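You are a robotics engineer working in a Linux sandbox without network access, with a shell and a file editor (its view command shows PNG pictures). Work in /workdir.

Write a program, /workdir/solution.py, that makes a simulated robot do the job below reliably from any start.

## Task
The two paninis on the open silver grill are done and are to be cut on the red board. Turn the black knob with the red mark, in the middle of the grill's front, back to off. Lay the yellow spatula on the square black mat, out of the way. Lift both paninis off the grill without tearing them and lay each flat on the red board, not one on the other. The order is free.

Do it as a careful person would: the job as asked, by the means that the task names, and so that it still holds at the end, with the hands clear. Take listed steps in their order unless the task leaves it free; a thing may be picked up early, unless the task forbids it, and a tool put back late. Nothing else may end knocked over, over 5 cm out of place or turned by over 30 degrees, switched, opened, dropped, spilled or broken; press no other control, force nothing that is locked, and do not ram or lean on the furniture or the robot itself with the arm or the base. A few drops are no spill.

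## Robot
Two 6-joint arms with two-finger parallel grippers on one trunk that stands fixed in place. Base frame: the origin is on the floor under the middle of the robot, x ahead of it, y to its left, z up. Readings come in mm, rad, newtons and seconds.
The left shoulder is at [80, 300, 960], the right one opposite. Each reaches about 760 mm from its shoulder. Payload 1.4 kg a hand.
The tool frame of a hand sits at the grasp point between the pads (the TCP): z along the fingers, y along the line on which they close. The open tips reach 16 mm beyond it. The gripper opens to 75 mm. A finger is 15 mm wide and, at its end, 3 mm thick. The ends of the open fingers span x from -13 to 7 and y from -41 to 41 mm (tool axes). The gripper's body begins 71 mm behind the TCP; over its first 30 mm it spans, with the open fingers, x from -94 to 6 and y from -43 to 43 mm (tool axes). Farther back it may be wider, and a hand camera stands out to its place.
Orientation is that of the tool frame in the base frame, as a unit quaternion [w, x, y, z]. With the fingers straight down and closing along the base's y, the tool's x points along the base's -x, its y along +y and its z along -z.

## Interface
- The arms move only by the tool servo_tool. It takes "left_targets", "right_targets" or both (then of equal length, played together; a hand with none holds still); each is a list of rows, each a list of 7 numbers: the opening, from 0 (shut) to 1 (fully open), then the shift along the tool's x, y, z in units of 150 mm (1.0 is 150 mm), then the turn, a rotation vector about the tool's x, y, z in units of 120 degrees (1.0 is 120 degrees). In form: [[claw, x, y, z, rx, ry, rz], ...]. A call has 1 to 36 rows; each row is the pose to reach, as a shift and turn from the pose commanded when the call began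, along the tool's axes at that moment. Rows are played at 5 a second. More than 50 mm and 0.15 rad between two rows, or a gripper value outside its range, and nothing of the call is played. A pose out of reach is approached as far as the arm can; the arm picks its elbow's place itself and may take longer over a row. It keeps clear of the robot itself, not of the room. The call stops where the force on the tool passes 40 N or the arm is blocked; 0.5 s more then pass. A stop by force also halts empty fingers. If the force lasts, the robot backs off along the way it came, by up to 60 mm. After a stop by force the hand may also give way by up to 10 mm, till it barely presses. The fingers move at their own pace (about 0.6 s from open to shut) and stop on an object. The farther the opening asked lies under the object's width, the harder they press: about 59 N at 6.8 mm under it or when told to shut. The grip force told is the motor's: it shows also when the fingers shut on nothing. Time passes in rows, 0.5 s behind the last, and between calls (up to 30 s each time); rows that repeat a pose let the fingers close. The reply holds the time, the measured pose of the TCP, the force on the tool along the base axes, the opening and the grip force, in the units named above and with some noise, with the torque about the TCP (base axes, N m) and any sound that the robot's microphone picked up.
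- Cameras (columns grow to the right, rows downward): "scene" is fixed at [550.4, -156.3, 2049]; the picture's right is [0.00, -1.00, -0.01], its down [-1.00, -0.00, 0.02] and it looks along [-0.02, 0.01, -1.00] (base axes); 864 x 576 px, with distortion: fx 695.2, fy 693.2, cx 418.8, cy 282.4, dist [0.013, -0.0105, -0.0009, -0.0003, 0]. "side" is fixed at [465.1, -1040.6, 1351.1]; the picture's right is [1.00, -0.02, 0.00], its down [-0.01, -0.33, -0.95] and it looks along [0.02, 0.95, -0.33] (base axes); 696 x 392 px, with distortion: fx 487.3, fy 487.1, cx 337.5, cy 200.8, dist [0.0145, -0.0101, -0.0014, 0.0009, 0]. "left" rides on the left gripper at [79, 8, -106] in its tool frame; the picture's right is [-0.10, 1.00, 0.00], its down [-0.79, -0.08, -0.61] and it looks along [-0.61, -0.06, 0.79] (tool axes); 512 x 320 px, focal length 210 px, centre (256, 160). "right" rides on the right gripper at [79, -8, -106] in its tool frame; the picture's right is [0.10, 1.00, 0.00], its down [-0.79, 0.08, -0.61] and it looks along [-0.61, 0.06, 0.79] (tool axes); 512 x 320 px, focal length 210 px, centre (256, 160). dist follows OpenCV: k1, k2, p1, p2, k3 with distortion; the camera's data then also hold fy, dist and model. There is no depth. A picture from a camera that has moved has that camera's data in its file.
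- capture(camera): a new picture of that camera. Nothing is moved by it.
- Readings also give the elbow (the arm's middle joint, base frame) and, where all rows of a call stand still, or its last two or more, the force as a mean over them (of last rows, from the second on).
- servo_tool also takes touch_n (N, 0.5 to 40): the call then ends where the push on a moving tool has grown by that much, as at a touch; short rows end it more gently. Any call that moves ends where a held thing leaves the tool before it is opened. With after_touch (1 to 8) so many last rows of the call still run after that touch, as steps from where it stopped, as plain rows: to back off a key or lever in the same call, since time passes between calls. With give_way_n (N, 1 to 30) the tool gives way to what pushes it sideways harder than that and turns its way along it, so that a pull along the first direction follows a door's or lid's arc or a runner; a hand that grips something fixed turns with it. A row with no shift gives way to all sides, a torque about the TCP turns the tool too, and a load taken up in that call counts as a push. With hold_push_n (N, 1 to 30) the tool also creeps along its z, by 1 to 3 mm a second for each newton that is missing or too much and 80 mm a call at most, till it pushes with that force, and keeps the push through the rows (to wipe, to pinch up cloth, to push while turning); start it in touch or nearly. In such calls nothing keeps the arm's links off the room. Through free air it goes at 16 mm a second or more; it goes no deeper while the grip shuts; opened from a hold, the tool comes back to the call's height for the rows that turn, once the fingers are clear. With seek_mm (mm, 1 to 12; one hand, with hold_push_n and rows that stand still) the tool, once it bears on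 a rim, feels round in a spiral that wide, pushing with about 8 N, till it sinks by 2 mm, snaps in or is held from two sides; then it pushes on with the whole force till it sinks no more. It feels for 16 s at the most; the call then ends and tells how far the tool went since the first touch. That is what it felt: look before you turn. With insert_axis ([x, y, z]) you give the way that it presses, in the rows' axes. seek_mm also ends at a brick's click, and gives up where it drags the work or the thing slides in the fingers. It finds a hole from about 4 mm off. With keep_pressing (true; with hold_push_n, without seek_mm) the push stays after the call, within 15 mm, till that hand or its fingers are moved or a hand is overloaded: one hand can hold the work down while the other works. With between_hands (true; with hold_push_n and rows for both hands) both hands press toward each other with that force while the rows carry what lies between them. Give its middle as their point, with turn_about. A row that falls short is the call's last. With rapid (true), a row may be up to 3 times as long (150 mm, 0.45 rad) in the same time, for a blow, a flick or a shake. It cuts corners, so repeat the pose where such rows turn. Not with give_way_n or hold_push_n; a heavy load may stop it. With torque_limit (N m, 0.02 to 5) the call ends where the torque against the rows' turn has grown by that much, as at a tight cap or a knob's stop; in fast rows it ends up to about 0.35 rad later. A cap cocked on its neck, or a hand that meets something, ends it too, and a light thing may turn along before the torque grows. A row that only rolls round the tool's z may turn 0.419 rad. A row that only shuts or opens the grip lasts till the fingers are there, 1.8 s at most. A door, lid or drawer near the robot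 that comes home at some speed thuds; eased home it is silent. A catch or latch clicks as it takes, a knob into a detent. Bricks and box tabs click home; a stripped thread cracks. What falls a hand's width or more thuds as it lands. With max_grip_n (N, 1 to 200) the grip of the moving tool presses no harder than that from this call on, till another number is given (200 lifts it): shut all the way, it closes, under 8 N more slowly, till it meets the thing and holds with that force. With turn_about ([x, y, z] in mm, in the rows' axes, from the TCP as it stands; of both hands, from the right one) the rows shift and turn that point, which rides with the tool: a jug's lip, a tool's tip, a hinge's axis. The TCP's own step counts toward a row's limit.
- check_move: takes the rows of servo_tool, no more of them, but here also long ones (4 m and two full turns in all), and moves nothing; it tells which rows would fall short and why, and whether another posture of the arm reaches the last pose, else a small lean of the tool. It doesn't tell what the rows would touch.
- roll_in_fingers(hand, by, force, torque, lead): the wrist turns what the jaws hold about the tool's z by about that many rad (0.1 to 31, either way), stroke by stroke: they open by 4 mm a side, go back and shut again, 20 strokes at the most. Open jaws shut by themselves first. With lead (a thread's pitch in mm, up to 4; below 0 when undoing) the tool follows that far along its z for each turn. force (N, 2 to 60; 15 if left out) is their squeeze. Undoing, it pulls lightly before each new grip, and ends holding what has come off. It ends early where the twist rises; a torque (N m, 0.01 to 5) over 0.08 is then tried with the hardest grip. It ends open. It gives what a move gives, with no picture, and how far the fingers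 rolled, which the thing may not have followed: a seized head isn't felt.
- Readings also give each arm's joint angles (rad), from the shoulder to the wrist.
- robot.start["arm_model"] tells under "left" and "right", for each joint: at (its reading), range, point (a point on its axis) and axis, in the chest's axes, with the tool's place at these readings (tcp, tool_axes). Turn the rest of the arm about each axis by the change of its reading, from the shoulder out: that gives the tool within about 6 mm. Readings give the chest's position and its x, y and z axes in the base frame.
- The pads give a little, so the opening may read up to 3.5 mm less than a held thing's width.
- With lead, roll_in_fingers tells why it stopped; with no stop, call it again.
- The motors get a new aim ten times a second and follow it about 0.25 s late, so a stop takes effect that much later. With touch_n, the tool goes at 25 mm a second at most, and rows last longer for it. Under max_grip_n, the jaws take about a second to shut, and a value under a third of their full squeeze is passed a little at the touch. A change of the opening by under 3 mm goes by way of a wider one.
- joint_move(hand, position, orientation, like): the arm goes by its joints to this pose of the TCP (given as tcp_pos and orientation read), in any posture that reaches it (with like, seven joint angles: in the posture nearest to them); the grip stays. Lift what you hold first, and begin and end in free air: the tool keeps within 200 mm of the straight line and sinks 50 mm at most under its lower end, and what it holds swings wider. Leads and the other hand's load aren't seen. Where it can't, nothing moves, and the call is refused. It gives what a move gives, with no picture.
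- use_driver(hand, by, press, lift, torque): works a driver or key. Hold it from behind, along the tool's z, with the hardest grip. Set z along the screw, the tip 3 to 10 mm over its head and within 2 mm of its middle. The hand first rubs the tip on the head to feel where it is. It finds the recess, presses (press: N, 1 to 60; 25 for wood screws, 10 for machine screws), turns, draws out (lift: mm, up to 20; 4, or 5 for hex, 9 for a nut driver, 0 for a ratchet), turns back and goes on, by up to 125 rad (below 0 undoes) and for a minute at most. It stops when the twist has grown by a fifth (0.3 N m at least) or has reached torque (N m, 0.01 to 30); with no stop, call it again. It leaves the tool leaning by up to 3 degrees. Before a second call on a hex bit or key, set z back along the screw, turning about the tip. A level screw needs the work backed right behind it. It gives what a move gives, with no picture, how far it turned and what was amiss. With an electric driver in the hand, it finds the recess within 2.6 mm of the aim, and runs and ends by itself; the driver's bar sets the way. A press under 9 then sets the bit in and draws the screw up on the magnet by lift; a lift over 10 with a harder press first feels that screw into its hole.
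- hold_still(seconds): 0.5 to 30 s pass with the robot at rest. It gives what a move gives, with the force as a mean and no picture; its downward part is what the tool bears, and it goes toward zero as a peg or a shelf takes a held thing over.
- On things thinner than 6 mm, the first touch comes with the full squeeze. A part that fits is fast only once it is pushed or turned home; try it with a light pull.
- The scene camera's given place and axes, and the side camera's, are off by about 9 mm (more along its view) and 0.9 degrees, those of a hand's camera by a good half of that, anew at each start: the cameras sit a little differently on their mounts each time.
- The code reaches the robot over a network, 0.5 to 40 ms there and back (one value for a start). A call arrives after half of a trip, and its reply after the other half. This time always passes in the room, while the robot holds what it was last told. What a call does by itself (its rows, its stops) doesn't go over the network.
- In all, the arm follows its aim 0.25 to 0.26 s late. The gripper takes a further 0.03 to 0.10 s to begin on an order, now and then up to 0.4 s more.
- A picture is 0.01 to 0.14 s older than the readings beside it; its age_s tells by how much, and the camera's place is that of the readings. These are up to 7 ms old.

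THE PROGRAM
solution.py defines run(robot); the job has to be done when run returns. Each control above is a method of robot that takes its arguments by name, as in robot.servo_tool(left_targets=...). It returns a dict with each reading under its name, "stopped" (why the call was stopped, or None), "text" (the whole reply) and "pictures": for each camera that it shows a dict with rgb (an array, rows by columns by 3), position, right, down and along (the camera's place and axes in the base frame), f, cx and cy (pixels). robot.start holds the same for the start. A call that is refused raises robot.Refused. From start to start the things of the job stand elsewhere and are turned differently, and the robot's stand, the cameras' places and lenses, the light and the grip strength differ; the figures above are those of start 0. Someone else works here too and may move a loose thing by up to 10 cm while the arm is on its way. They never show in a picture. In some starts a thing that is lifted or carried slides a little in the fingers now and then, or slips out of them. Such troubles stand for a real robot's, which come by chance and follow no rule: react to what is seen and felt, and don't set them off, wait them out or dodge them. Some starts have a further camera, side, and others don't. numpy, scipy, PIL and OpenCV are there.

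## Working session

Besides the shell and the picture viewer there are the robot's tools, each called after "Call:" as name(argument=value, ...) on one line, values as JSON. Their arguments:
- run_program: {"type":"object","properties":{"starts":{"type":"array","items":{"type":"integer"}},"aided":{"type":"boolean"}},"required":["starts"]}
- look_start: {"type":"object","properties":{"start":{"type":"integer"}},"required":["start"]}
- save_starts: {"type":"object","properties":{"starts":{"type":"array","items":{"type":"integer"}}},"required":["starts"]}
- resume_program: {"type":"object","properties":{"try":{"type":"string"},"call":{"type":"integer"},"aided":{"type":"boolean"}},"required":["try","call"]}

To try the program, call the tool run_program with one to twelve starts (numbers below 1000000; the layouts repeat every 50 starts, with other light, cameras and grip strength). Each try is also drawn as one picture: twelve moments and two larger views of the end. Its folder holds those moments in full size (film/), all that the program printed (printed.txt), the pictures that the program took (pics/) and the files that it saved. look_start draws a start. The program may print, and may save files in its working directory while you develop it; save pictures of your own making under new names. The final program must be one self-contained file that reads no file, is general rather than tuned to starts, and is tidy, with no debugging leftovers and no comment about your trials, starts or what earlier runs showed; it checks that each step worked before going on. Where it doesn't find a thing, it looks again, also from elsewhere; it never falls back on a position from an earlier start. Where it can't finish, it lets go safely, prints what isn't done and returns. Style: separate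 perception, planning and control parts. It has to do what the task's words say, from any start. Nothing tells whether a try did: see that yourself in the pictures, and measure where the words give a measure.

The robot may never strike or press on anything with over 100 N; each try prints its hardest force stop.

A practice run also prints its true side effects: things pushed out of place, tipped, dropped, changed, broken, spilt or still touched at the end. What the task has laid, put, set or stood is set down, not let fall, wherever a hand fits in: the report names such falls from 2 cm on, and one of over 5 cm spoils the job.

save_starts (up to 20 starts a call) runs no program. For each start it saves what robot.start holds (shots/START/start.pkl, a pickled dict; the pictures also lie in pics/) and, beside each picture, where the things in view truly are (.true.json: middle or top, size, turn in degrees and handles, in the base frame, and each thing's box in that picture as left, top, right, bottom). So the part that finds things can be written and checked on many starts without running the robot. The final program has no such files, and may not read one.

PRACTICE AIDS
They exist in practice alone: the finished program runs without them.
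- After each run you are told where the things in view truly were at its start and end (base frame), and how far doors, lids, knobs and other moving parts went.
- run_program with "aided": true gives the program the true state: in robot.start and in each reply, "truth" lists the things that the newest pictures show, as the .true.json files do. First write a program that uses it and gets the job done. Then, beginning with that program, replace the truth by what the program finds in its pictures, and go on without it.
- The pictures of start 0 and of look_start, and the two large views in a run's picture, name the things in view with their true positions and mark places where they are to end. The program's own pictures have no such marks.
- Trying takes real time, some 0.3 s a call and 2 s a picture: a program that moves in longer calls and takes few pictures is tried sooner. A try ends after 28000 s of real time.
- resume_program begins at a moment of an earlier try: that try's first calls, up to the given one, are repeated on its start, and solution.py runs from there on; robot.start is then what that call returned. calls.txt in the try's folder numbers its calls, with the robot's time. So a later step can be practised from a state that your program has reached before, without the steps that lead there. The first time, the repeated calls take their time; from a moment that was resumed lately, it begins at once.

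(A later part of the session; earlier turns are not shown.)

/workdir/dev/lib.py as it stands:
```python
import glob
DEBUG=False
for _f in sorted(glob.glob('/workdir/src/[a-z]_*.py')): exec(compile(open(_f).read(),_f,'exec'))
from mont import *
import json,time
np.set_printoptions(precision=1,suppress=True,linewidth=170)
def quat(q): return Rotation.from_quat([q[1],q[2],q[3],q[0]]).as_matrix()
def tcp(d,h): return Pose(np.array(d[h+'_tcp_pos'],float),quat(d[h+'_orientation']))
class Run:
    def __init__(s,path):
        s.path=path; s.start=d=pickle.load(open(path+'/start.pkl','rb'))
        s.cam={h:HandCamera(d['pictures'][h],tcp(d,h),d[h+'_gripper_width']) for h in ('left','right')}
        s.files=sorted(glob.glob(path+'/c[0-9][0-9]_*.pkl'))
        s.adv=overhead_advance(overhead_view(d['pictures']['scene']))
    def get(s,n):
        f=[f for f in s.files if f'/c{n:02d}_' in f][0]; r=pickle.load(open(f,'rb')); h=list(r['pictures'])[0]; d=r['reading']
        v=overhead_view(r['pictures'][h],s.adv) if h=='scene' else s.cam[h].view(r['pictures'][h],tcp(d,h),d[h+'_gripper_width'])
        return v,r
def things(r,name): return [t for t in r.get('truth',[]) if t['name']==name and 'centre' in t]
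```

Call:
run_program(starts=[569,572,575,578,581,584,587,601,606,611,616,621])

```text
start 569: the program ran to its end; ended at 155 s after 95 calls; force stops 0; side effects: none; picture: runs/059_start569/film.png
truly, at the start (base frame, mm): function dial middle [512.0, -518.0, 957.0], turned to 80.5 degrees (shut 0.0, open 80.0); high heat spatula middle [550.0, -181.0, 936.0], turned -90.0 degrees; table mat top [539.0, 194.0, 916.0], turned 3.0 degrees; panini middle [620.0, -457.0, 1024.0]; board top [550.0, -180.0, 921.0], turned 0.0 degrees; panini middle [616.0, -590.0, 1024.0]; table mat middle [539.0, 194.0, 913.0], turned 3.0 degrees; heat dial middle [512.0, -590.0, 956.0], turned to 216.0 degrees (shut 0.0, open 216.0); dinner plate middle [550.0, 600.0, 922.0], turned -90.0 degrees; panini grill middle [650.0, -520.0, 974.0], turned -90.0 degrees; top right drawer unit drawer middle [542.0, -590.0, 778.0], slid to 0.0 (shut 0.0, open 475.0); plastic board middle [550.0, -180.0, 915.0], turned 0.0 degrees; left cabinet drawer middle [542.0, 555.0, 778.0], slid to 0.0 (shut 0.0, open 475.0)
truly, at the end (base frame, mm): function dial middle [512.0, -518.0, 957.0], turned to -0.4 degrees (shut 0.0, open 80.0); high heat spatula middle [533.0, 176.0, 932.0], turned -42.0 degrees; table mat top [537.0, 188.0, 916.0], turned 3.0 degrees; panini middle [608.0, -178.0, 941.0]; board top [550.0, -180.0, 921.0], turned 0.0 degrees; panini middle [463.0, -210.0, 941.0]; heat dial middle [512.0, -590.0, 956.0], turned to 216.0 degrees (shut 0.0, open 216.0); dinner plate middle [550.0, 600.0, 922.0], turned -90.0 degrees; panini grill middle [650.0, -520.0, 974.0], turned -90.0 degrees; top right drawer unit drawer middle [542.0, -590.0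, 778.0], slid to 0.0 (shut 0.0, open 475.0); drip drawer middle [660.0, -632.0, 929.0], slid to 0.0 (shut 0.0, open 95.0); plastic board middle [550.0, -180.0, 915.0], turned 0.0 degrees; table mat middle [537.0, 188.0, 913.0], turned 3.0 degrees
truly, parts that move: function dial turns from 0 (shut) to 80 (open) degrees: 80.5 at the start, -2.4 to 80.5 on the way, -0.4 at the end; heat dial turns from 0 (shut) to 216 (open) degrees: 216 at the start, 216 to 216 on the way, 216 at the end; top right drawer unit drawer slides from 0 (shut) to 475 (open) mm: 0 at the start, 0 to 0 on the way, 0 at the end; left cabinet drawer slides from 0 (shut) to 475 (open) mm: 0 at the start, 0 to 0 on the way, 0 at the end; drip drawer slides from 0 (shut) to 95 (open) mm: 0 at the start, 0 to 0 on the way, 0 at the end; second right drawer unit drawer slides from 0 (shut) to 475 (open) mm: 0 at the start, 0 to 0 on the way, 0 at the end; upper grill plate turns from 0 (shut) to 21 (open) degrees: 2.6 at the start, 2 to 2.6 on the way, 2 at the end; grill lid turns from 0 (shut) to 90 (open) degrees: 90 at the start, 90 to 90 on the way, 90 at the end

start 572: the program ran to its end; ended at 187 s after 111 calls; force stops 0; side effects: none; picture: runs/059_start572/film.png
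truly, at the start (base frame, mm): function dial middle [512.0, -518.0, 957.0], turned to 80.5 degrees (shut 0.0, open 80.0); high heat spatula middle [550.0, -181.0, 936.0], turned -90.0 degrees; table mat top [564.0, 146.0, 916.0], turned 173.0 degrees; panini middle [620.0, -457.0, 1024.0]; board top [550.0, -180.0, 921.0], turned 0.0 degrees; panini middle [616.0, -590.0, 1024.0]; heat dial middle [512.0, -590.0, 956.0], turned to 216.0 degrees (shut 0.0, open 216.0); table mat middle [564.0, 146.0, 913.0], turned 173.0 degrees; dinner plate middle [550.0, 600.0, 922.0], turned -90.0 degrees; top right drawer unit drawer middle [542.0, -590.0, 778.0], slid to 0.0 (shut 0.0, open 475.0); panini grill middle [650.0, -520.0, 974.0], turned -90.0 degrees; left cabinet drawer middle [542.0, 555.0, 778.0], slid to 0.0 (shut 0.0, open 475.0); plastic board middle [550.0, -180.0, 915.0], turned 0.0 degrees
truly, at the end (base frame, mm): function dial middle [512.0, -518.0, 957.0], turned to 0.4 degrees (shut 0.0, open 80.0); high heat spatula middle [575.0, 118.0, 932.0], turned -51.0 degrees; table mat top [564.0, 146.0, 916.0], turned 173.0 degrees; panini middle [608.0, -170.0, 941.0]; board top [550.0, -180.0, 921.0], turned 0.0 degrees; panini middle [470.0, -197.0, 941.0]; heat dial middle [512.0, -590.0, 956.0], turned to 216.0 degrees (shut 0.0, open 216.0); dinner plate middle [550.0, 600.0, 922.0], turned -90.0 degrees; panini grill middle [650.0, -520.0, 974.0], turned -90.0 degrees; top right drawer unit drawer middle [542.0, -590.0, 778.0], slid to 0.0 (shut 0.0, open 475.0); plastic board middle [550.0, -180.0, 915.0], turned 0.0 degrees
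truly, parts that move: function dial turns from 0 (shut) to 80 (open) degrees: 80.5 at the start, 0.4 to 80.5 on the way, 0.4 at the end; heat dial turns from 0 (shut) to 216 (open) degrees: 216 at the start, 216 to 216 on the way, 216 at the end; top right drawer unit drawer slides from 0 (shut) to 475 (open) mm: 0 at the start, 0 to 0 on the way, 0 at the end; left cabinet drawer slides from 0 (shut) to 475 (open) mm: 0 at the start, 0 to 0 on the way, 0 at the end; second right drawer unit drawer slides from 0 (shut) to 475 (open) mm: 0 at the start, 0 to 0 on the way, 0 at the end; upper grill plate turns from 0 (shut) to 21 (open) degrees: 2.6 at the start, 2 to 2.6 on the way, 2 at the end; grill lid turns from 0 (shut) to 90 (open) degrees: 90 at the start, 90 to 90 on the way, 90 at the end; middle cabinet drawer slides from 0 (shut) to 475 (open) mm: 0 at the start, 0 to 0 on the way, 0 at the end

start 575: the program ran to its end; ended at 131 s after 79 calls; force stops 0; side effects: none; picture: runs/059_start575/film.png
truly, at the start (base frame, mm): function dial middle [512.0, -568.0, 957.0], turned to 80.5 degrees (shut 0.0, open 80.0); high heat spatula middle [550.0, -231.0, 936.0], turned -90.0 degrees; table mat top [423.0, 130.0, 916.0], turned -86.0 degrees; panini middle [620.0, -507.0, 1024.0]; board top [550.0, -230.0, 921.0], turned 0.0 degrees; panini middle [616.0, -640.0, 1024.0]; dinner plate middle [550.0, 550.0, 922.0], turned -90.0 degrees; heat dial middle [512.0, -640.0, 956.0], turned to 216.0 degrees (shut 0.0, open 216.0); table mat middle [423.0, 130.0, 913.0], turned -86.0 degrees; left cabinet drawer middle [542.0, 505.0, 778.0], slid to 0.0 (shut 0.0, open 475.0)
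truly, at the end (base frame, mm): function dial middle [512.0, -569.0, 957.0], turned to -0.4 degrees (shut 0.0, open 80.0); high heat spatula middle [431.0, 116.0, 932.0], turned -43.0 degrees; table mat top [423.0, 130.0, 916.0], turned -86.0 degrees; panini middle [613.0, -215.0, 941.0]; board top [550.0, -230.0, 921.0], turned 0.0 degrees; panini middle [470.0, -248.0, 941.0]; heat dial middle [512.0, -640.0, 956.0], turned to 216.0 degrees (shut 0.0, open 216.0); dinner plate middle [550.0, 550.0, 922.0], turned -90.0 degrees; left cabinet drawer middle [542.0, 505.0, 778.0], slid to 0.0 (shut 0.0, open 475.0); panini grill middle [650.0, -570.0, 974.0], turned -90.0 degrees; plastic board middle [550.0, -230.0, 915.0], turned 0.0 degrees; top right drawer unit drawer middle [542.0, -640.0, 778.0], slid to 0.0 (shut 0.0, open 475.0); table mat middle [423.0, 130.0, 913.0], turned -86.0 degrees
truly, parts that move: function dial turns from 0 (shut) to 80 (open) degrees: 80.5 at the start, -0.6 to 80.5 on the way, -0.4 at the end; heat dial turns from 0 (shut) to 216 (open) degrees: 216 at the start, 216 to 216 on the way, 216 at the end; left cabinet drawer slides from 0 (shut) to 475 (open) mm: 0 at the start, 0 to 0 on the way, 0 at the end; top right drawer unit drawer slides from 0 (shut) to 475 (open) mm: 0 at the start, 0 to 0 on the way, 0 at the end; second right drawer unit drawer slides from 0 (shut) to 475 (open) mm: 0 at the start, 0 to 0 on the way, 0 at the end; upper grill plate turns from 0 (shut) to 21 (open) degrees: 2.6 at the start, 1.7 to 2.6 on the way, 1.7 at the end; grill lid turns from 0 (shut) to 90 (open) degrees: 90 at the start, 90 to 90 on the way, 90 at the end; middle cabinet drawer slides from 0 (shut) to 475 (open) mm: 0 at the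 start, 0 to 0 on the way, 0 at the end

start 578: the program ran to its end; ended at 148 s after 89 calls; force stops 0; side effects: none; picture: runs/059_start578/film.png
truly, at the start (base frame, mm): function dial middle [512.0, -518.0, 957.0], turned to 80.5 degrees (shut 0.0, open 80.0); high heat spatula middle [550.0, -181.0, 936.0], turned -90.0 degrees; table mat top [543.0, 212.0, 916.0], turned 93.0 degrees; panini middle [620.0, -457.0, 1024.0]; board top [550.0, -180.0, 921.0], turned 0.0 degrees; panini middle [616.0, -590.0, 1024.0]; table mat middle [543.0, 212.0, 913.0], turned 93.0 degrees; heat dial middle [512.0, -590.0, 956.0], turned to 216.0 degrees (shut 0.0, open 216.0); dinner plate middle [550.0, 600.0, 922.0], turned -90.0 degrees; panini grill middle [650.0, -520.0, 974.0], turned -90.0 degrees; top right drawer unit drawer middle [542.0, -590.0, 778.0], slid to 0.0 (shut 0.0, open 475.0); plastic board middle [550.0, -180.0, 915.0], turned 0.0 degrees; left cabinet drawer middle [542.0, 555.0, 778.0], slid to 0.0 (shut 0.0, open 475.0)
truly, at the end (base frame, mm): function dial middle [512.0, -518.0, 957.0], turned to -0.2 degrees (shut 0.0, open 80.0); high heat spatula middle [548.0, 180.0, 932.0], turned -41.0 degrees; table mat top [541.0, 206.0, 916.0], turned 93.0 degrees; panini middle [611.0, -182.0, 941.0]; board top [550.0, -180.0, 921.0], turned 0.0 degrees; panini middle [473.0, -217.0, 941.0]; heat dial middle [512.0, -590.0, 956.0], turned to 216.0 degrees (shut 0.0, open 216.0); dinner plate middle [550.0, 600.0, 922.0], turned -90.0 degrees; panini grill middle [650.0, -520.0, 974.0], turned -90.0 degrees; left cabinet drawer middle [542.0, 555.0, 778.0], slid to 0.0 (shut 0.0, open 475.0); top right drawer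 unit drawer middle [542.0, -590.0, 778.0], slid to 0.0 (shut 0.0, open 475.0); table mat middle [541.0, 206.0, 913.0], turned 93.0 degrees; plastic board middle [550.0, -180.0, 915.0], turned 0.0 degrees
truly, parts that move: function dial turns from 0 (shut) to 80 (open) degrees: 80.5 at the start, -0.4 to 80.5 on the way, -0.2 at the end; heat dial turns from 0 (shut) to 216 (open) degrees: 216 at the start, 216 to 216 on the way, 216 at the end; top right drawer unit drawer slides from 0 (shut) to 475 (open) mm: 0 at the start, 0 to 0 on the way, 0 at the end; left cabinet drawer slides from 0 (shut) to 475 (open) mm: 0 at the start, 0 to 0 on the way, 0 at the end; second right drawer unit drawer slides from 0 (shut) to 475 (open) mm: 0 at the start, 0 to 0 on the way, 0 at the end; upper grill plate turns from 0 (shut) to 21 (open) degrees: 2.6 at the start, 1.7 to 2.6 on the way, 1.7 at the end; grill lid turns from 0 (shut) to 90 (open) degrees: 90 at the start, 90 to 90 on the way, 90 at the end; middle cabinet drawer slides from 0 (shut) to 475 (open) mm: 0 at the start, 0 to 0 on the way, 0 at the end

start 581: the program ran to its end; ended at 145 s after 88 calls; force stops 0; side effects: none; picture: runs/059_start581/film.png
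truly, at the start (base frame, mm): function dial middle [512.0, -468.0, 957.0], turned to 80.5 degrees (shut 0.0, open 80.0); high heat spatula middle [550.0, -131.0, 936.0], turned -90.0 degrees; table mat top [491.0, 267.0, 916.0], turned 141.0 degrees; panini middle [620.0, -407.0, 1024.0]; board top [550.0, -130.0, 921.0], turned 0.0 degrees; panini middle [616.0, -540.0, 1024.0]; table mat middle [491.0, 267.0, 913.0], turned 141.0 degrees; heat dial middle [512.0, -540.0, 956.0], turned to 216.0 degrees (shut 0.0, open 216.0); top right drawer unit drawer middle [542.0, -540.0, 778.0], slid to 0.0 (shut 0.0, open 475.0); panini grill middle [650.0, -470.0, 974.0], turned -90.0 degrees; middle cabinet drawer middle [542.0, 35.0, 778.0], slid to 0.0 (shut 0.0, open 475.0); dinner plate middle [550.0, 650.0, 922.0], turned -90.0 degrees
truly, at the end (base frame, mm): function dial middle [512.0, -468.0, 957.0], turned to -0.5 degrees (shut 0.0, open 80.0); high heat spatula middle [476.0, 265.0, 932.0], turned -82.0 degrees; table mat top [491.0, 267.0, 916.0], turned 141.0 degrees; panini middle [608.0, -126.0, 941.0]; board top [550.0, -130.0, 921.0], turned 0.0 degrees; panini middle [466.0, -184.0, 941.0]; heat dial middle [512.0, -540.0, 956.0], turned to 216.0 degrees (shut 0.0, open 216.0); table mat middle [491.0, 267.0, 913.0], turned 141.0 degrees; dinner plate middle [550.0, 650.0, 922.0], turned -90.0 degrees; panini grill middle [650.0, -470.0, 974.0], turned -90.0 degrees; top right drawer unit drawer middle [542.0, -540.0, 778.0], slid to 0.0 (shut 0.0, open 475.0)
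truly, parts that move: function dial turns from 0 (shut) to 80 (open) degrees: 80.5 at the start, -2.2 to 80.5 on the way, -0.5 at the end; heat dial turns from 0 (shut) to 216 (open) degrees: 216 at the start, 216 to 216 on the way, 216 at the end; top right drawer unit drawer slides from 0 (shut) to 475 (open) mm: 0 at the start, 0 to 0 on the way, 0 at the end; middle cabinet drawer slides from 0 (shut) to 475 (open) mm: 0 at the start, 0 to 0 on the way, 0 at the end; second right drawer unit drawer slides from 0 (shut) to 475 (open) mm: 0 at the start, 0 to 0 on the way, 0 at the end; upper grill plate turns from 0 (shut) to 21 (open) degrees: 2.6 at the start, 2.2 to 2.6 on the way, 2.2 at the end; grill lid turns from 0 (shut) to 90 (open) degrees: 90 at the start, 90 to 90 on the way, 90 at the end; left cabinet drawer slides from 0 (shut) to 475 (open) mm: 0 at the start, 0 to 0 on the way, 0 at the end

start 584: the program ran to its end; ended at 167 s after 98 calls; force stops 0; side effects: none; picture: runs/059_start584/film.png
truly, at the start (base frame, mm): function dial middle [512.0, -518.0, 957.0], turned to 80.5 degrees (shut 0.0, open 80.0); high heat spatula middle [550.0, -181.0, 936.0], turned -90.0 degrees; table mat top [569.0, 152.0, 916.0], turned 174.0 degrees; panini middle [620.0, -457.0, 1024.0]; board top [550.0, -180.0, 921.0], turned 0.0 degrees; panini middle [616.0, -590.0, 1024.0]; heat dial middle [512.0, -590.0, 956.0], turned to 216.0 degrees (shut 0.0, open 216.0); table mat middle [569.0, 152.0, 913.0], turned 174.0 degrees; dinner plate middle [550.0, 600.0, 922.0], turned -90.0 degrees; top right drawer unit drawer middle [542.0, -590.0, 778.0], slid to 0.0 (shut 0.0, open 475.0); panini grill middle [650.0, -520.0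, 974.0], turned -90.0 degrees; left cabinet drawer middle [542.0, 555.0, 778.0], slid to 0.0 (shut 0.0, open 475.0); plastic board middle [550.0, -180.0, 915.0], turned 0.0 degrees
truly, at the end (base frame, mm): function dial middle [512.0, -518.0, 957.0], turned to 0.1 degrees (shut 0.0, open 80.0); high heat spatula middle [569.0, 156.0, 932.0], turned -52.0 degrees; table mat top [569.0, 152.0, 916.0], turned 174.0 degrees; panini middle [601.0, -146.0, 941.0]; board top [550.0, -181.0, 921.0], turned 0.0 degrees; panini middle [477.0, -182.0, 941.0]; heat dial middle [512.0, -590.0, 956.0], turned to 216.0 degrees (shut 0.0, open 216.0); dinner plate middle [550.0, 600.0, 922.0], turned -90.0 degrees; panini grill middle [650.0, -520.0, 974.0], turned -90.0 degrees; top right drawer unit drawer middle [542.0, -590.0, 778.0], slid to 0.0 (shut 0.0, open 475.0); drip drawer middle [660.0, -632.0, 929.0], slid to 0.0 (shut 0.0, open 95.0)
truly, parts that move: function dial turns from 0 (shut) to 80 (open) degrees: 80.5 at the start, 0.1 to 80.5 on the way, 0.1 at the end; heat dial turns from 0 (shut) to 216 (open) degrees: 216 at the start, 216 to 216 on the way, 216 at the end; top right drawer unit drawer slides from 0 (shut) to 475 (open) mm: 0 at the start, 0 to 0 on the way, 0 at the end; left cabinet drawer slides from 0 (shut) to 475 (open) mm: 0 at the start, 0 to 0 on the way, 0 at the end; drip drawer slides from 0 (shut) to 95 (open) mm: 0 at the start, 0 to 0 on the way, 0 at the end; second right drawer unit drawer slides from 0 (shut) to 475 (open) mm: 0 at the start, 0 to 0 on the way, 0 at the end; upper grill plate turns from 0 (shut) to 21 (open) degrees: 2.6 at the start, 0.9 to 2.6 on the way, 0.9 at the end; grill lid turns from 0 (shut) to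 90 (open) degrees: 90 at the start, 90 to 90 on the way, 90 at the end

start 587: the program ran to its end; ended at 143 s after 86 calls; force stops 0; side effects: none; picture: runs/059_start587/film.png
truly, at the start (base frame, mm): function dial middle [512.0, -518.0, 957.0], turned to 80.5 degrees (shut 0.0, open 80.0); high heat spatula middle [550.0, -181.0, 936.0], turned -90.0 degrees; table mat top [549.0, 202.0, 916.0], turned -9.0 degrees; panini middle [620.0, -457.0, 1024.0]; board top [550.0, -180.0, 921.0], turned 0.0 degrees; panini middle [616.0, -590.0, 1024.0]; table mat middle [549.0, 202.0, 913.0], turned -9.0 degrees; heat dial middle [512.0, -590.0, 956.0], turned to 216.0 degrees (shut 0.0, open 216.0); dinner plate middle [550.0, 600.0, 922.0], turned -90.0 degrees; top right drawer unit drawer middle [542.0, -590.0, 778.0], slid to 0.0 (shut 0.0, open 475.0); panini grill middle [650.0, -520.0, 974.0], turned -90.0 degrees; left cabinet drawer middle [542.0, 555.0, 778.0], slid to 0.0 (shut 0.0, open 475.0); plastic board middle [550.0, -180.0, 915.0], turned 0.0 degrees
truly, at the end (base frame, mm): function dial middle [512.0, -518.0, 957.0], turned to -0.1 degrees (shut 0.0, open 80.0); high heat spatula middle [546.0, 196.0, 932.0], turned -51.0 degrees; table mat top [549.0, 202.0, 916.0], turned -10.0 degrees; panini middle [607.0, -171.0, 941.0]; board top [550.0, -180.0, 921.0], turned 0.0 degrees; panini middle [467.0, -204.0, 941.0]; heat dial middle [512.0, -590.0, 956.0], turned to 216.0 degrees (shut 0.0, open 216.0); dinner plate middle [550.0, 600.0, 922.0], turned -90.0 degrees; left cabinet drawer middle [542.0, 555.0, 778.0], slid to 0.0 (shut 0.0, open 475.0); panini grill middle [650.0, -520.0, 974.0],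 turned -90.0 degrees; top right drawer unit drawer middle [542.0, -590.0, 778.0], slid to 0.0 (shut 0.0, open 475.0); table mat middle [549.0, 202.0, 913.0], turned -10.0 degrees; drip drawer middle [660.0, -632.0, 929.0], slid to 0.0 (shut 0.0, open 95.0); plastic board middle [550.0, -180.0, 915.0], turned 0.0 degrees
truly, parts that move: function dial turns from 0 (shut) to 80 (open) degrees: 80.5 at the start, -0.2 to 80.5 on the way, -0.1 at the end; heat dial turns from 0 (shut) to 216 (open) degrees: 216 at the start, 216 to 216 on the way, 216 at the end; top right drawer unit drawer slides from 0 (shut) to 475 (open) mm: 0 at the start, 0 to 0 on the way, 0 at the end; left cabinet drawer slides from 0 (shut) to 475 (open) mm: 0 at the start, 0 to 0 on the way, 0 at the end; drip drawer slides from 0 (shut) to 95 (open) mm: 0 at the start, 0 to 0 on the way, 0 at the end; second right drawer unit drawer slides from 0 (shut) to 475 (open) mm: 0 at the start, 0 to 0 on the way, 0 at the end; upper grill plate turns from 0 (shut) to 21 (open) degrees: 2.6 at the start, 2 to 2.6 on the way, 2 at the end; grill lid turns from 0 (shut) to 90 (open) degrees: 90 at the start, 90 to 90 on the way, 90 at the end
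spatula: stopped in row 13 (right hand): the held thing left the tool; the commanded pose is now the measured one

start 601: the program ran to its end; ended at 150 s after 87 calls; force stops 0; side effects: none; picture: runs/059_start601/film.png
truly, at the start (base frame, mm): function dial middle [512.0, -518.0, 957.0], turned to 80.5 degrees (shut 0.0, open 80.0); high heat spatula middle [550.0, -181.0, 936.0], turned -90.0 degrees; table mat top [460.0, 221.0, 916.0], turned 169.0 degrees; panini middle [620.0, -457.0, 1024.0]; board top [550.0, -180.0, 921.0], turned 0.0 degrees; panini middle [616.0, -590.0, 1024.0]; table mat middle [460.0, 221.0, 913.0], turned 169.0 degrees; heat dial middle [512.0, -590.0, 956.0], turned to 216.0 degrees (shut 0.0, open 216.0); dinner plate middle [550.0, 600.0, 922.0], turned -90.0 degrees; top right drawer unit drawer middle [542.0, -590.0, 778.0], slid to 0.0 (shut 0.0, open 475.0); panini grill middle [650.0, -520.0, 974.0], turned -90.0 degrees; left cabinet drawer middle [542.0, 555.0, 778.0], slid to 0.0 (shut 0.0, open 475.0); plastic board middle [550.0, -180.0, 915.0], turned 0.0 degrees
truly, at the end (base frame, mm): function dial middle [512.0, -518.0, 957.0], turned to 0.9 degrees (shut 0.0, open 80.0); high heat spatula middle [458.0, 220.0, 932.0], turned -54.0 degrees; table mat top [456.0, 216.0, 916.0], turned 169.0 degrees; panini middle [612.0, -150.0, 941.0]; board top [550.0, -180.0, 921.0], turned 0.0 degrees; panini middle [483.0, -190.0, 941.0]; heat dial middle [512.0, -590.0, 956.0], turned to 216.0 degrees (shut 0.0, open 216.0); dinner plate middle [550.0, 600.0, 922.0], turned -90.0 degrees; table mat middle [456.0, 216.0, 913.0], turned 169.0 degrees; left cabinet drawer middle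 [542.0, 555.0, 778.0], slid to 0.0 (shut 0.0, open 475.0); panini grill middle [650.0, -520.0, 974.0], turned -90.0 degrees; top right drawer unit drawer middle [542.0, -590.0, 778.0], slid to 0.0 (shut 0.0, open 475.0); drip drawer middle [660.0, -632.0, 929.0], slid to 0.0 (shut 0.0, open 95.0)
truly, parts that move: function dial turns from 0 (shut) to 80 (open) degrees: 80.5 at the start, 0.9 to 80.5 on the way, 0.9 at the end; heat dial turns from 0 (shut) to 216 (open) degrees: 216 at the start, 216 to 216 on the way, 216 at the end; top right drawer unit drawer slides from 0 (shut) to 475 (open) mm: 0 at the start, 0 to 0 on the way, 0 at the end; left cabinet drawer slides from 0 (shut) to 475 (open) mm: 0 at the start, 0 to 0 on the way, 0 at the end; drip drawer slides from 0 (shut) to 95 (open) mm: 0 at the start, 0 to 0 on the way, 0 at the end; second right drawer unit drawer slides from 0 (shut) to 475 (open) mm: 0 at the start, 0 to 0 on the way, 0 at the end; upper grill plate turns from 0 (shut) to 21 (open) degrees: 2.6 at the start, 2 to 2.6 on the way, 2 at the end; grill lid turns from 0 (shut) to 90 (open) degrees: 90 at the start, 90 to 90 on the way, 90 at the end

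start 606: the program ran to its end; ended at 145 s after 87 calls; force stops 0; side effects: none; picture: runs/059_start606/film.png
truly, at the start (base frame, mm): function dial middle [512.0, -518.0, 957.0], turned to 80.5 degrees (shut 0.0, open 80.0); high heat spatula middle [550.0, -181.0, 936.0], turned -90.0 degrees; table mat top [531.0, 213.0, 916.0], turned 135.0 degrees; panini middle [620.0, -457.0, 1024.0]; board top [550.0, -180.0, 921.0], turned 0.0 degrees; panini middle [616.0, -590.0, 1024.0]; table mat middle [531.0, 213.0, 913.0], turned 135.0 degrees; heat dial middle [512.0, -590.0, 956.0], turned to 216.0 degrees (shut 0.0, open 216.0); dinner plate middle [550.0, 600.0, 922.0], turned -90.0 degrees; top right drawer unit drawer middle [542.0, -590.0, 778.0], slid to 0.0 (shut 0.0, open 475.0); panini grill middle [650.0, -520.0, 974.0], turned -90.0 degrees; left cabinet drawer middle [542.0, 555.0, 778.0], slid to 0.0 (shut 0.0, open 475.0); plastic board middle [550.0, -180.0, 915.0], turned 0.0 degrees
truly, at the end (base frame, mm): function dial middle [512.0, -518.0, 957.0], turned to 0.5 degrees (shut 0.0, open 80.0); high heat spatula middle [529.0, 206.0, 932.0], turned -2.0 degrees; table mat top [532.0, 211.0, 916.0], turned 135.0 degrees; panini middle [604.0, -164.0, 941.0]; board top [550.0, -180.0, 921.0], turned 0.0 degrees; panini middle [464.0, -198.0, 941.0]; heat dial middle [512.0, -590.0, 956.0], turned to 216.0 degrees (shut 0.0, open 216.0); panini grill middle [650.0, -520.0, 974.0], turned -90.0 degrees; top right drawer unit drawer middle [542.0, -590.0, 778.0], slid to 0.0 (shut 0.0, open 475.0); table mat middle [532.0, 211.0, 913.0], turned 135.0 degrees; plastic board middle [550.0, -180.0, 915.0],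 turned 0.0 degrees
truly, parts that move: function dial turns from 0 (shut) to 80 (open) degrees: 80.5 at the start, 0.5 to 80.5 on the way, 0.5 at the end; heat dial turns from 0 (shut) to 216 (open) degrees: 216 at the start, 216 to 216 on the way, 216 at the end; top right drawer unit drawer slides from 0 (shut) to 475 (open) mm: 0 at the start, 0 to 0 on the way, 0 at the end; left cabinet drawer slides from 0 (shut) to 475 (open) mm: 0 at the start, 0 to 0 on the way, 0 at the end; second right drawer unit drawer slides from 0 (shut) to 475 (open) mm: 0 at the start, 0 to 0 on the way, 0 at the end; upper grill plate turns from 0 (shut) to 21 (open) degrees: 2.6 at the start, 2.1 to 2.6 on the way, 2.1 at the end; grill lid turns from 0 (shut) to 90 (open) degrees: 90 at the start, 90 to 90 on the way, 90 at the end; middle cabinet drawer slides from 0 (shut) to 475 (open) mm: 0 at the start, 0 to 0 on the way, 0 at the end

start 611: the program ran to its end; ended at 152 s after 91 calls; force stops 0; side effects: none; picture: runs/059_start611/film.png
truly, at the start (base frame, mm): function dial middle [512.0, -468.0, 957.0], turned to 80.5 degrees (shut 0.0, open 80.0); high heat spatula middle [550.0, -131.0, 936.0], turned -90.0 degrees; table mat top [528.0, 238.0, 916.0], turned -122.0 degrees; panini middle [620.0, -407.0, 1024.0]; board top [550.0, -130.0, 921.0], turned 0.0 degrees; panini middle [616.0, -540.0, 1024.0]; table mat middle [528.0, 238.0, 913.0], turned -122.0 degrees; heat dial middle [512.0, -540.0, 956.0], turned to 216.0 degrees (shut 0.0, open 216.0); top right drawer unit drawer middle [542.0, -540.0, 778.0], slid to 0.0 (shut 0.0, open 475.0); panini grill middle [650.0, -470.0, 974.0], turned -90.0 degrees; middle cabinet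 drawer middle [542.0, 35.0, 778.0], slid to 0.0 (shut 0.0, open 475.0); dinner plate middle [550.0, 650.0, 922.0], turned -90.0 degrees
truly, at the end (base frame, mm): function dial middle [512.0, -468.0, 957.0], turned to 0.1 degrees (shut 0.0, open 80.0); high heat spatula middle [530.0, 235.0, 932.0], turned -74.0 degrees; table mat top [528.0, 238.0, 916.0], turned -122.0 degrees; panini middle [608.0, -132.0, 941.0]; board top [554.0, -133.0, 921.0], turned 0.0 degrees; panini middle [475.0, -162.0, 941.0]; heat dial middle [512.0, -540.0, 956.0], turned to 216.0 degrees (shut 0.0, open 216.0); dinner plate middle [550.0, 650.0, 922.0], turned -90.0 degrees; table mat middle [528.0, 238.0, 913.0], turned -122.0 degrees; panini grill middle [650.0, -470.0, 974.0], turned -90.0 degrees; top right drawer unit drawer middle [542.0, -540.0, 778.0], slid to 0.0 (shut 0.0, open 475.0); left cabinet drawer middle [542.0, 605.0, 778.0], slid to 0.0 (shut 0.0, open 475.0)
truly, parts that move: function dial turns from 0 (shut) to 80 (open) degrees: 80.5 at the start, 0.1 to 80.5 on the way, 0.1 at the end; heat dial turns from 0 (shut) to 216 (open) degrees: 216 at the start, 216 to 216 on the way, 216 at the end; top right drawer unit drawer slides from 0 (shut) to 475 (open) mm: 0 at the start, 0 to 0 on the way, 0 at the end; middle cabinet drawer slides from 0 (shut) to 475 (open) mm: 0 at the start, 0 to 0 on the way, 0 at the end; second right drawer unit drawer slides from 0 (shut) to 475 (open) mm: 0 at the start, 0 to 0 on the way, 0 at the end; upper grill plate turns from 0 (shut) to 21 (open) degrees: 2.6 at the start, 2.1 to 2.6 on the way, 2.1 at the end; grill lid turns from 0 (shut) to 90 (open) degrees: 90 at the start, 90 to 90 on the way, 90 at the end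; left cabinet drawer slides from 0 (shut) to 475 (open) mm: 0 at the start, 0 to 0 on the way, 0 at the end

start 616: the program ran to its end; ended at 155 s after 94 calls; force stops 0; side effects: none; picture: runs/059_start616/film.png
truly, at the start (base frame, mm): function dial middle [512.0, -518.0, 957.0], turned to 80.5 degrees (shut 0.0, open 80.0); high heat spatula middle [550.0, -181.0, 936.0], turned -90.0 degrees; table mat top [492.0, 215.0, 916.0], turned 171.0 degrees; panini middle [620.0, -457.0, 1024.0]; board top [550.0, -180.0, 921.0], turned 0.0 degrees; panini middle [616.0, -590.0, 1024.0]; table mat middle [492.0, 215.0, 913.0], turned 171.0 degrees; heat dial middle [512.0, -590.0, 956.0], turned to 216.0 degrees (shut 0.0, open 216.0); dinner plate middle [550.0, 600.0, 922.0], turned -90.0 degrees; top right drawer unit drawer middle [542.0, -590.0, 778.0], slid to 0.0 (shut 0.0, open 475.0); panini grill middle [650.0, -520.0, 974.0], turned -90.0 degrees; left cabinet drawer middle [542.0, 555.0, 778.0], slid to 0.0 (shut 0.0, open 475.0); plastic board middle [550.0, -180.0, 915.0], turned 0.0 degrees
truly, at the end (base frame, mm): function dial middle [512.0, -518.0, 957.0], turned to -0.9 degrees (shut 0.0, open 80.0); high heat spatula middle [486.0, 186.0, 932.0], turned -55.0 degrees; table mat top [492.0, 214.0, 916.0], turned 171.0 degrees; panini middle [601.0, -177.0, 941.0]; board top [550.0, -180.0, 921.0], turned 0.0 degrees; panini middle [461.0, -221.0, 941.0]; heat dial middle [512.0, -590.0, 956.0], turned to 216.0 degrees (shut 0.0, open 216.0); dinner plate middle [550.0, 600.0, 922.0], turned -90.0 degrees; panini grill middle [650.0, -520.0, 974.0], turned -90.0 degrees; table mat middle [492.0,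 214.0, 913.0], turned 171.0 degrees; left cabinet drawer middle [542.0, 555.0, 778.0], slid to 0.0 (shut 0.0, open 475.0); top right drawer unit drawer middle [542.0, -590.0, 778.0], slid to 0.0 (shut 0.0, open 475.0); plastic board middle [550.0, -180.0, 915.0], turned 0.0 degrees
truly, parts that move: function dial turns from 0 (shut) to 80 (open) degrees: 80.5 at the start, -0.9 to 80.5 on the way, -0.9 at the end; heat dial turns from 0 (shut) to 216 (open) degrees: 216 at the start, 216 to 216 on the way, 216 at the end; top right drawer unit drawer slides from 0 (shut) to 475 (open) mm: 0 at the start, 0 to 0 on the way, 0 at the end; left cabinet drawer slides from 0 (shut) to 475 (open) mm: 0 at the start, 0 to 0 on the way, 0 at the end; second right drawer unit drawer slides from 0 (shut) to 475 (open) mm: 0 at the start, 0 to 0 on the way, 0 at the end; upper grill plate turns from 0 (shut) to 21 (open) degrees: 2.6 at the start, 2.1 to 2.6 on the way, 2.1 at the end; grill lid turns from 0 (shut) to 90 (open) degrees: 90 at the start, 90 to 90 on the way, 90 at the end; middle cabinet drawer slides from 0 (shut) to 475 (open) mm: 0 at the start, 0 to 0 on the way, 0 at the end

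start 621: the program ran to its end; ended at 125 s after 71 calls; force stops 0; side effects: none; picture: runs/059_start621/film.png
truly, at the start (base frame, mm): function dial middle [512.0, -518.0, 957.0], turned to 80.5 degrees (shut 0.0, open 80.0); high heat spatula middle [550.0, -181.0, 936.0], turned -90.0 degrees; table mat top [483.0, 165.0, 916.0], turned 84.0 degrees; panini middle [620.0, -457.0, 1024.0]; board top [550.0, -180.0, 921.0], turned 0.0 degrees; panini middle [616.0, -590.0, 1024.0]; table mat middle [483.0, 165.0, 913.0], turned 84.0 degrees; heat dial middle [512.0, -590.0, 956.0], turned to 216.0 degrees (shut 0.0, open 216.0); dinner plate middle [550.0, 600.0, 922.0], turned -90.0 degrees; top right drawer unit drawer middle [542.0, -590.0, 778.0], slid to 0.0 (shut 0.0, open 475.0); panini grill middle [650.0, -520.0, 974.0], turned -90.0 degrees; left cabinet drawer middle [542.0, 555.0, 778.0], slid to 0.0 (shut 0.0, open 475.0); plastic board middle [550.0, -180.0, 915.0], turned 0.0 degrees
truly, at the end (base frame, mm): function dial middle [512.0, -518.0, 957.0], turned to -0.6 degrees (shut 0.0, open 80.0); high heat spatula middle [482.0, 132.0, 932.0], turned -45.0 degrees; table mat top [483.0, 165.0, 916.0], turned 84.0 degrees; panini middle [607.0, -169.0, 941.0]; board top [551.0, -180.0, 921.0], turned 0.0 degrees; panini middle [466.0, -204.0, 941.0]; heat dial middle [512.0, -590.0, 956.0], turned to 216.0 degrees (shut 0.0, open 216.0); dinner plate middle [550.0, 600.0, 922.0], turned -90.0 degrees; panini grill middle [650.0, -520.0, 974.0], turned -90.0 degrees; left cabinet drawer middle [542.0, 555.0, 778.0], slid to 0.0 (shut 0.0, open 475.0); top right drawer unit drawer middle [542.0, -590.0,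 778.0], slid to 0.0 (shut 0.0, open 475.0); table mat middle [483.0, 165.0, 913.0], turned 84.0 degrees; plastic board middle [551.0, -180.0, 915.0], turned 0.0 degrees
truly, parts that move: function dial turns from 0 (shut) to 80 (open) degrees: 80.5 at the start, -1.7 to 80.5 on the way, -0.6 at the end; heat dial turns from 0 (shut) to 216 (open) degrees: 216 at the start, 216 to 216 on the way, 216 at the end; top right drawer unit drawer slides from 0 (shut) to 475 (open) mm: 0 at the start, 0 to 0 on the way, 0 at the end; left cabinet drawer slides from 0 (shut) to 475 (open) mm: 0 at the start, 0 to 0 on the way, 0 at the end; second right drawer unit drawer slides from 0 (shut) to 475 (open) mm: 0 at the start, 0 to 0 on the way, 0 at the end; upper grill plate turns from 0 (shut) to 21 (open) degrees: 2.6 at the start, 2.2 to 2.6 on the way, 2.2 at the end; grill lid turns from 0 (shut) to 90 (open) degrees: 90 at the start, 90 to 90 on the way, 90 at the end; middle cabinet drawer slides from 0 (shut) to 475 (open) mm: 0 at the start, 0 to 0 on the way, 0 at the end
```

```bash
cd /workdir/dev; python3 ends2.py '059_*'; cat ends2.py | head -30; grep -h . ../runs/059_*/printed.txt | head
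```

```text
import sys,glob,json,cv2,numpy as np
from lib import *
from PIL import Image
ims=[]
for p in sorted(glob.glob(f'/workdir/runs/{sys.argv[1]}'),key=lambda f:int(f.split('start')[-1])):
    f=sorted(glob.glob(p+'/pics/*_scene.png'))[-1]
    d=json.load(open(f[:-4]+'.json')); d['rgb']=np.array(Image.open(f).convert('RGB'))
    v=View(d)
    x,y=np.meshgrid(np.arange(820,280,-2.),np.arange(480,-760,-2.),indexing='ij')
    im=sample(v.rgb,v.project(np.stack([x,y,0*x+930],-1))).copy(); cv2.putText(im,p.split('start')[-1],(5,25),0,0.9,(255,0,255),2); ims.append(im)
mont(ims,2 if len(ims)<9 else 3,'/workdir/view/a.png',1 if len(ims)<9 else 0.8)
spatula: stopped in row 13 (right hand): the held thing left the tool; the commanded pose is now the measured one
```

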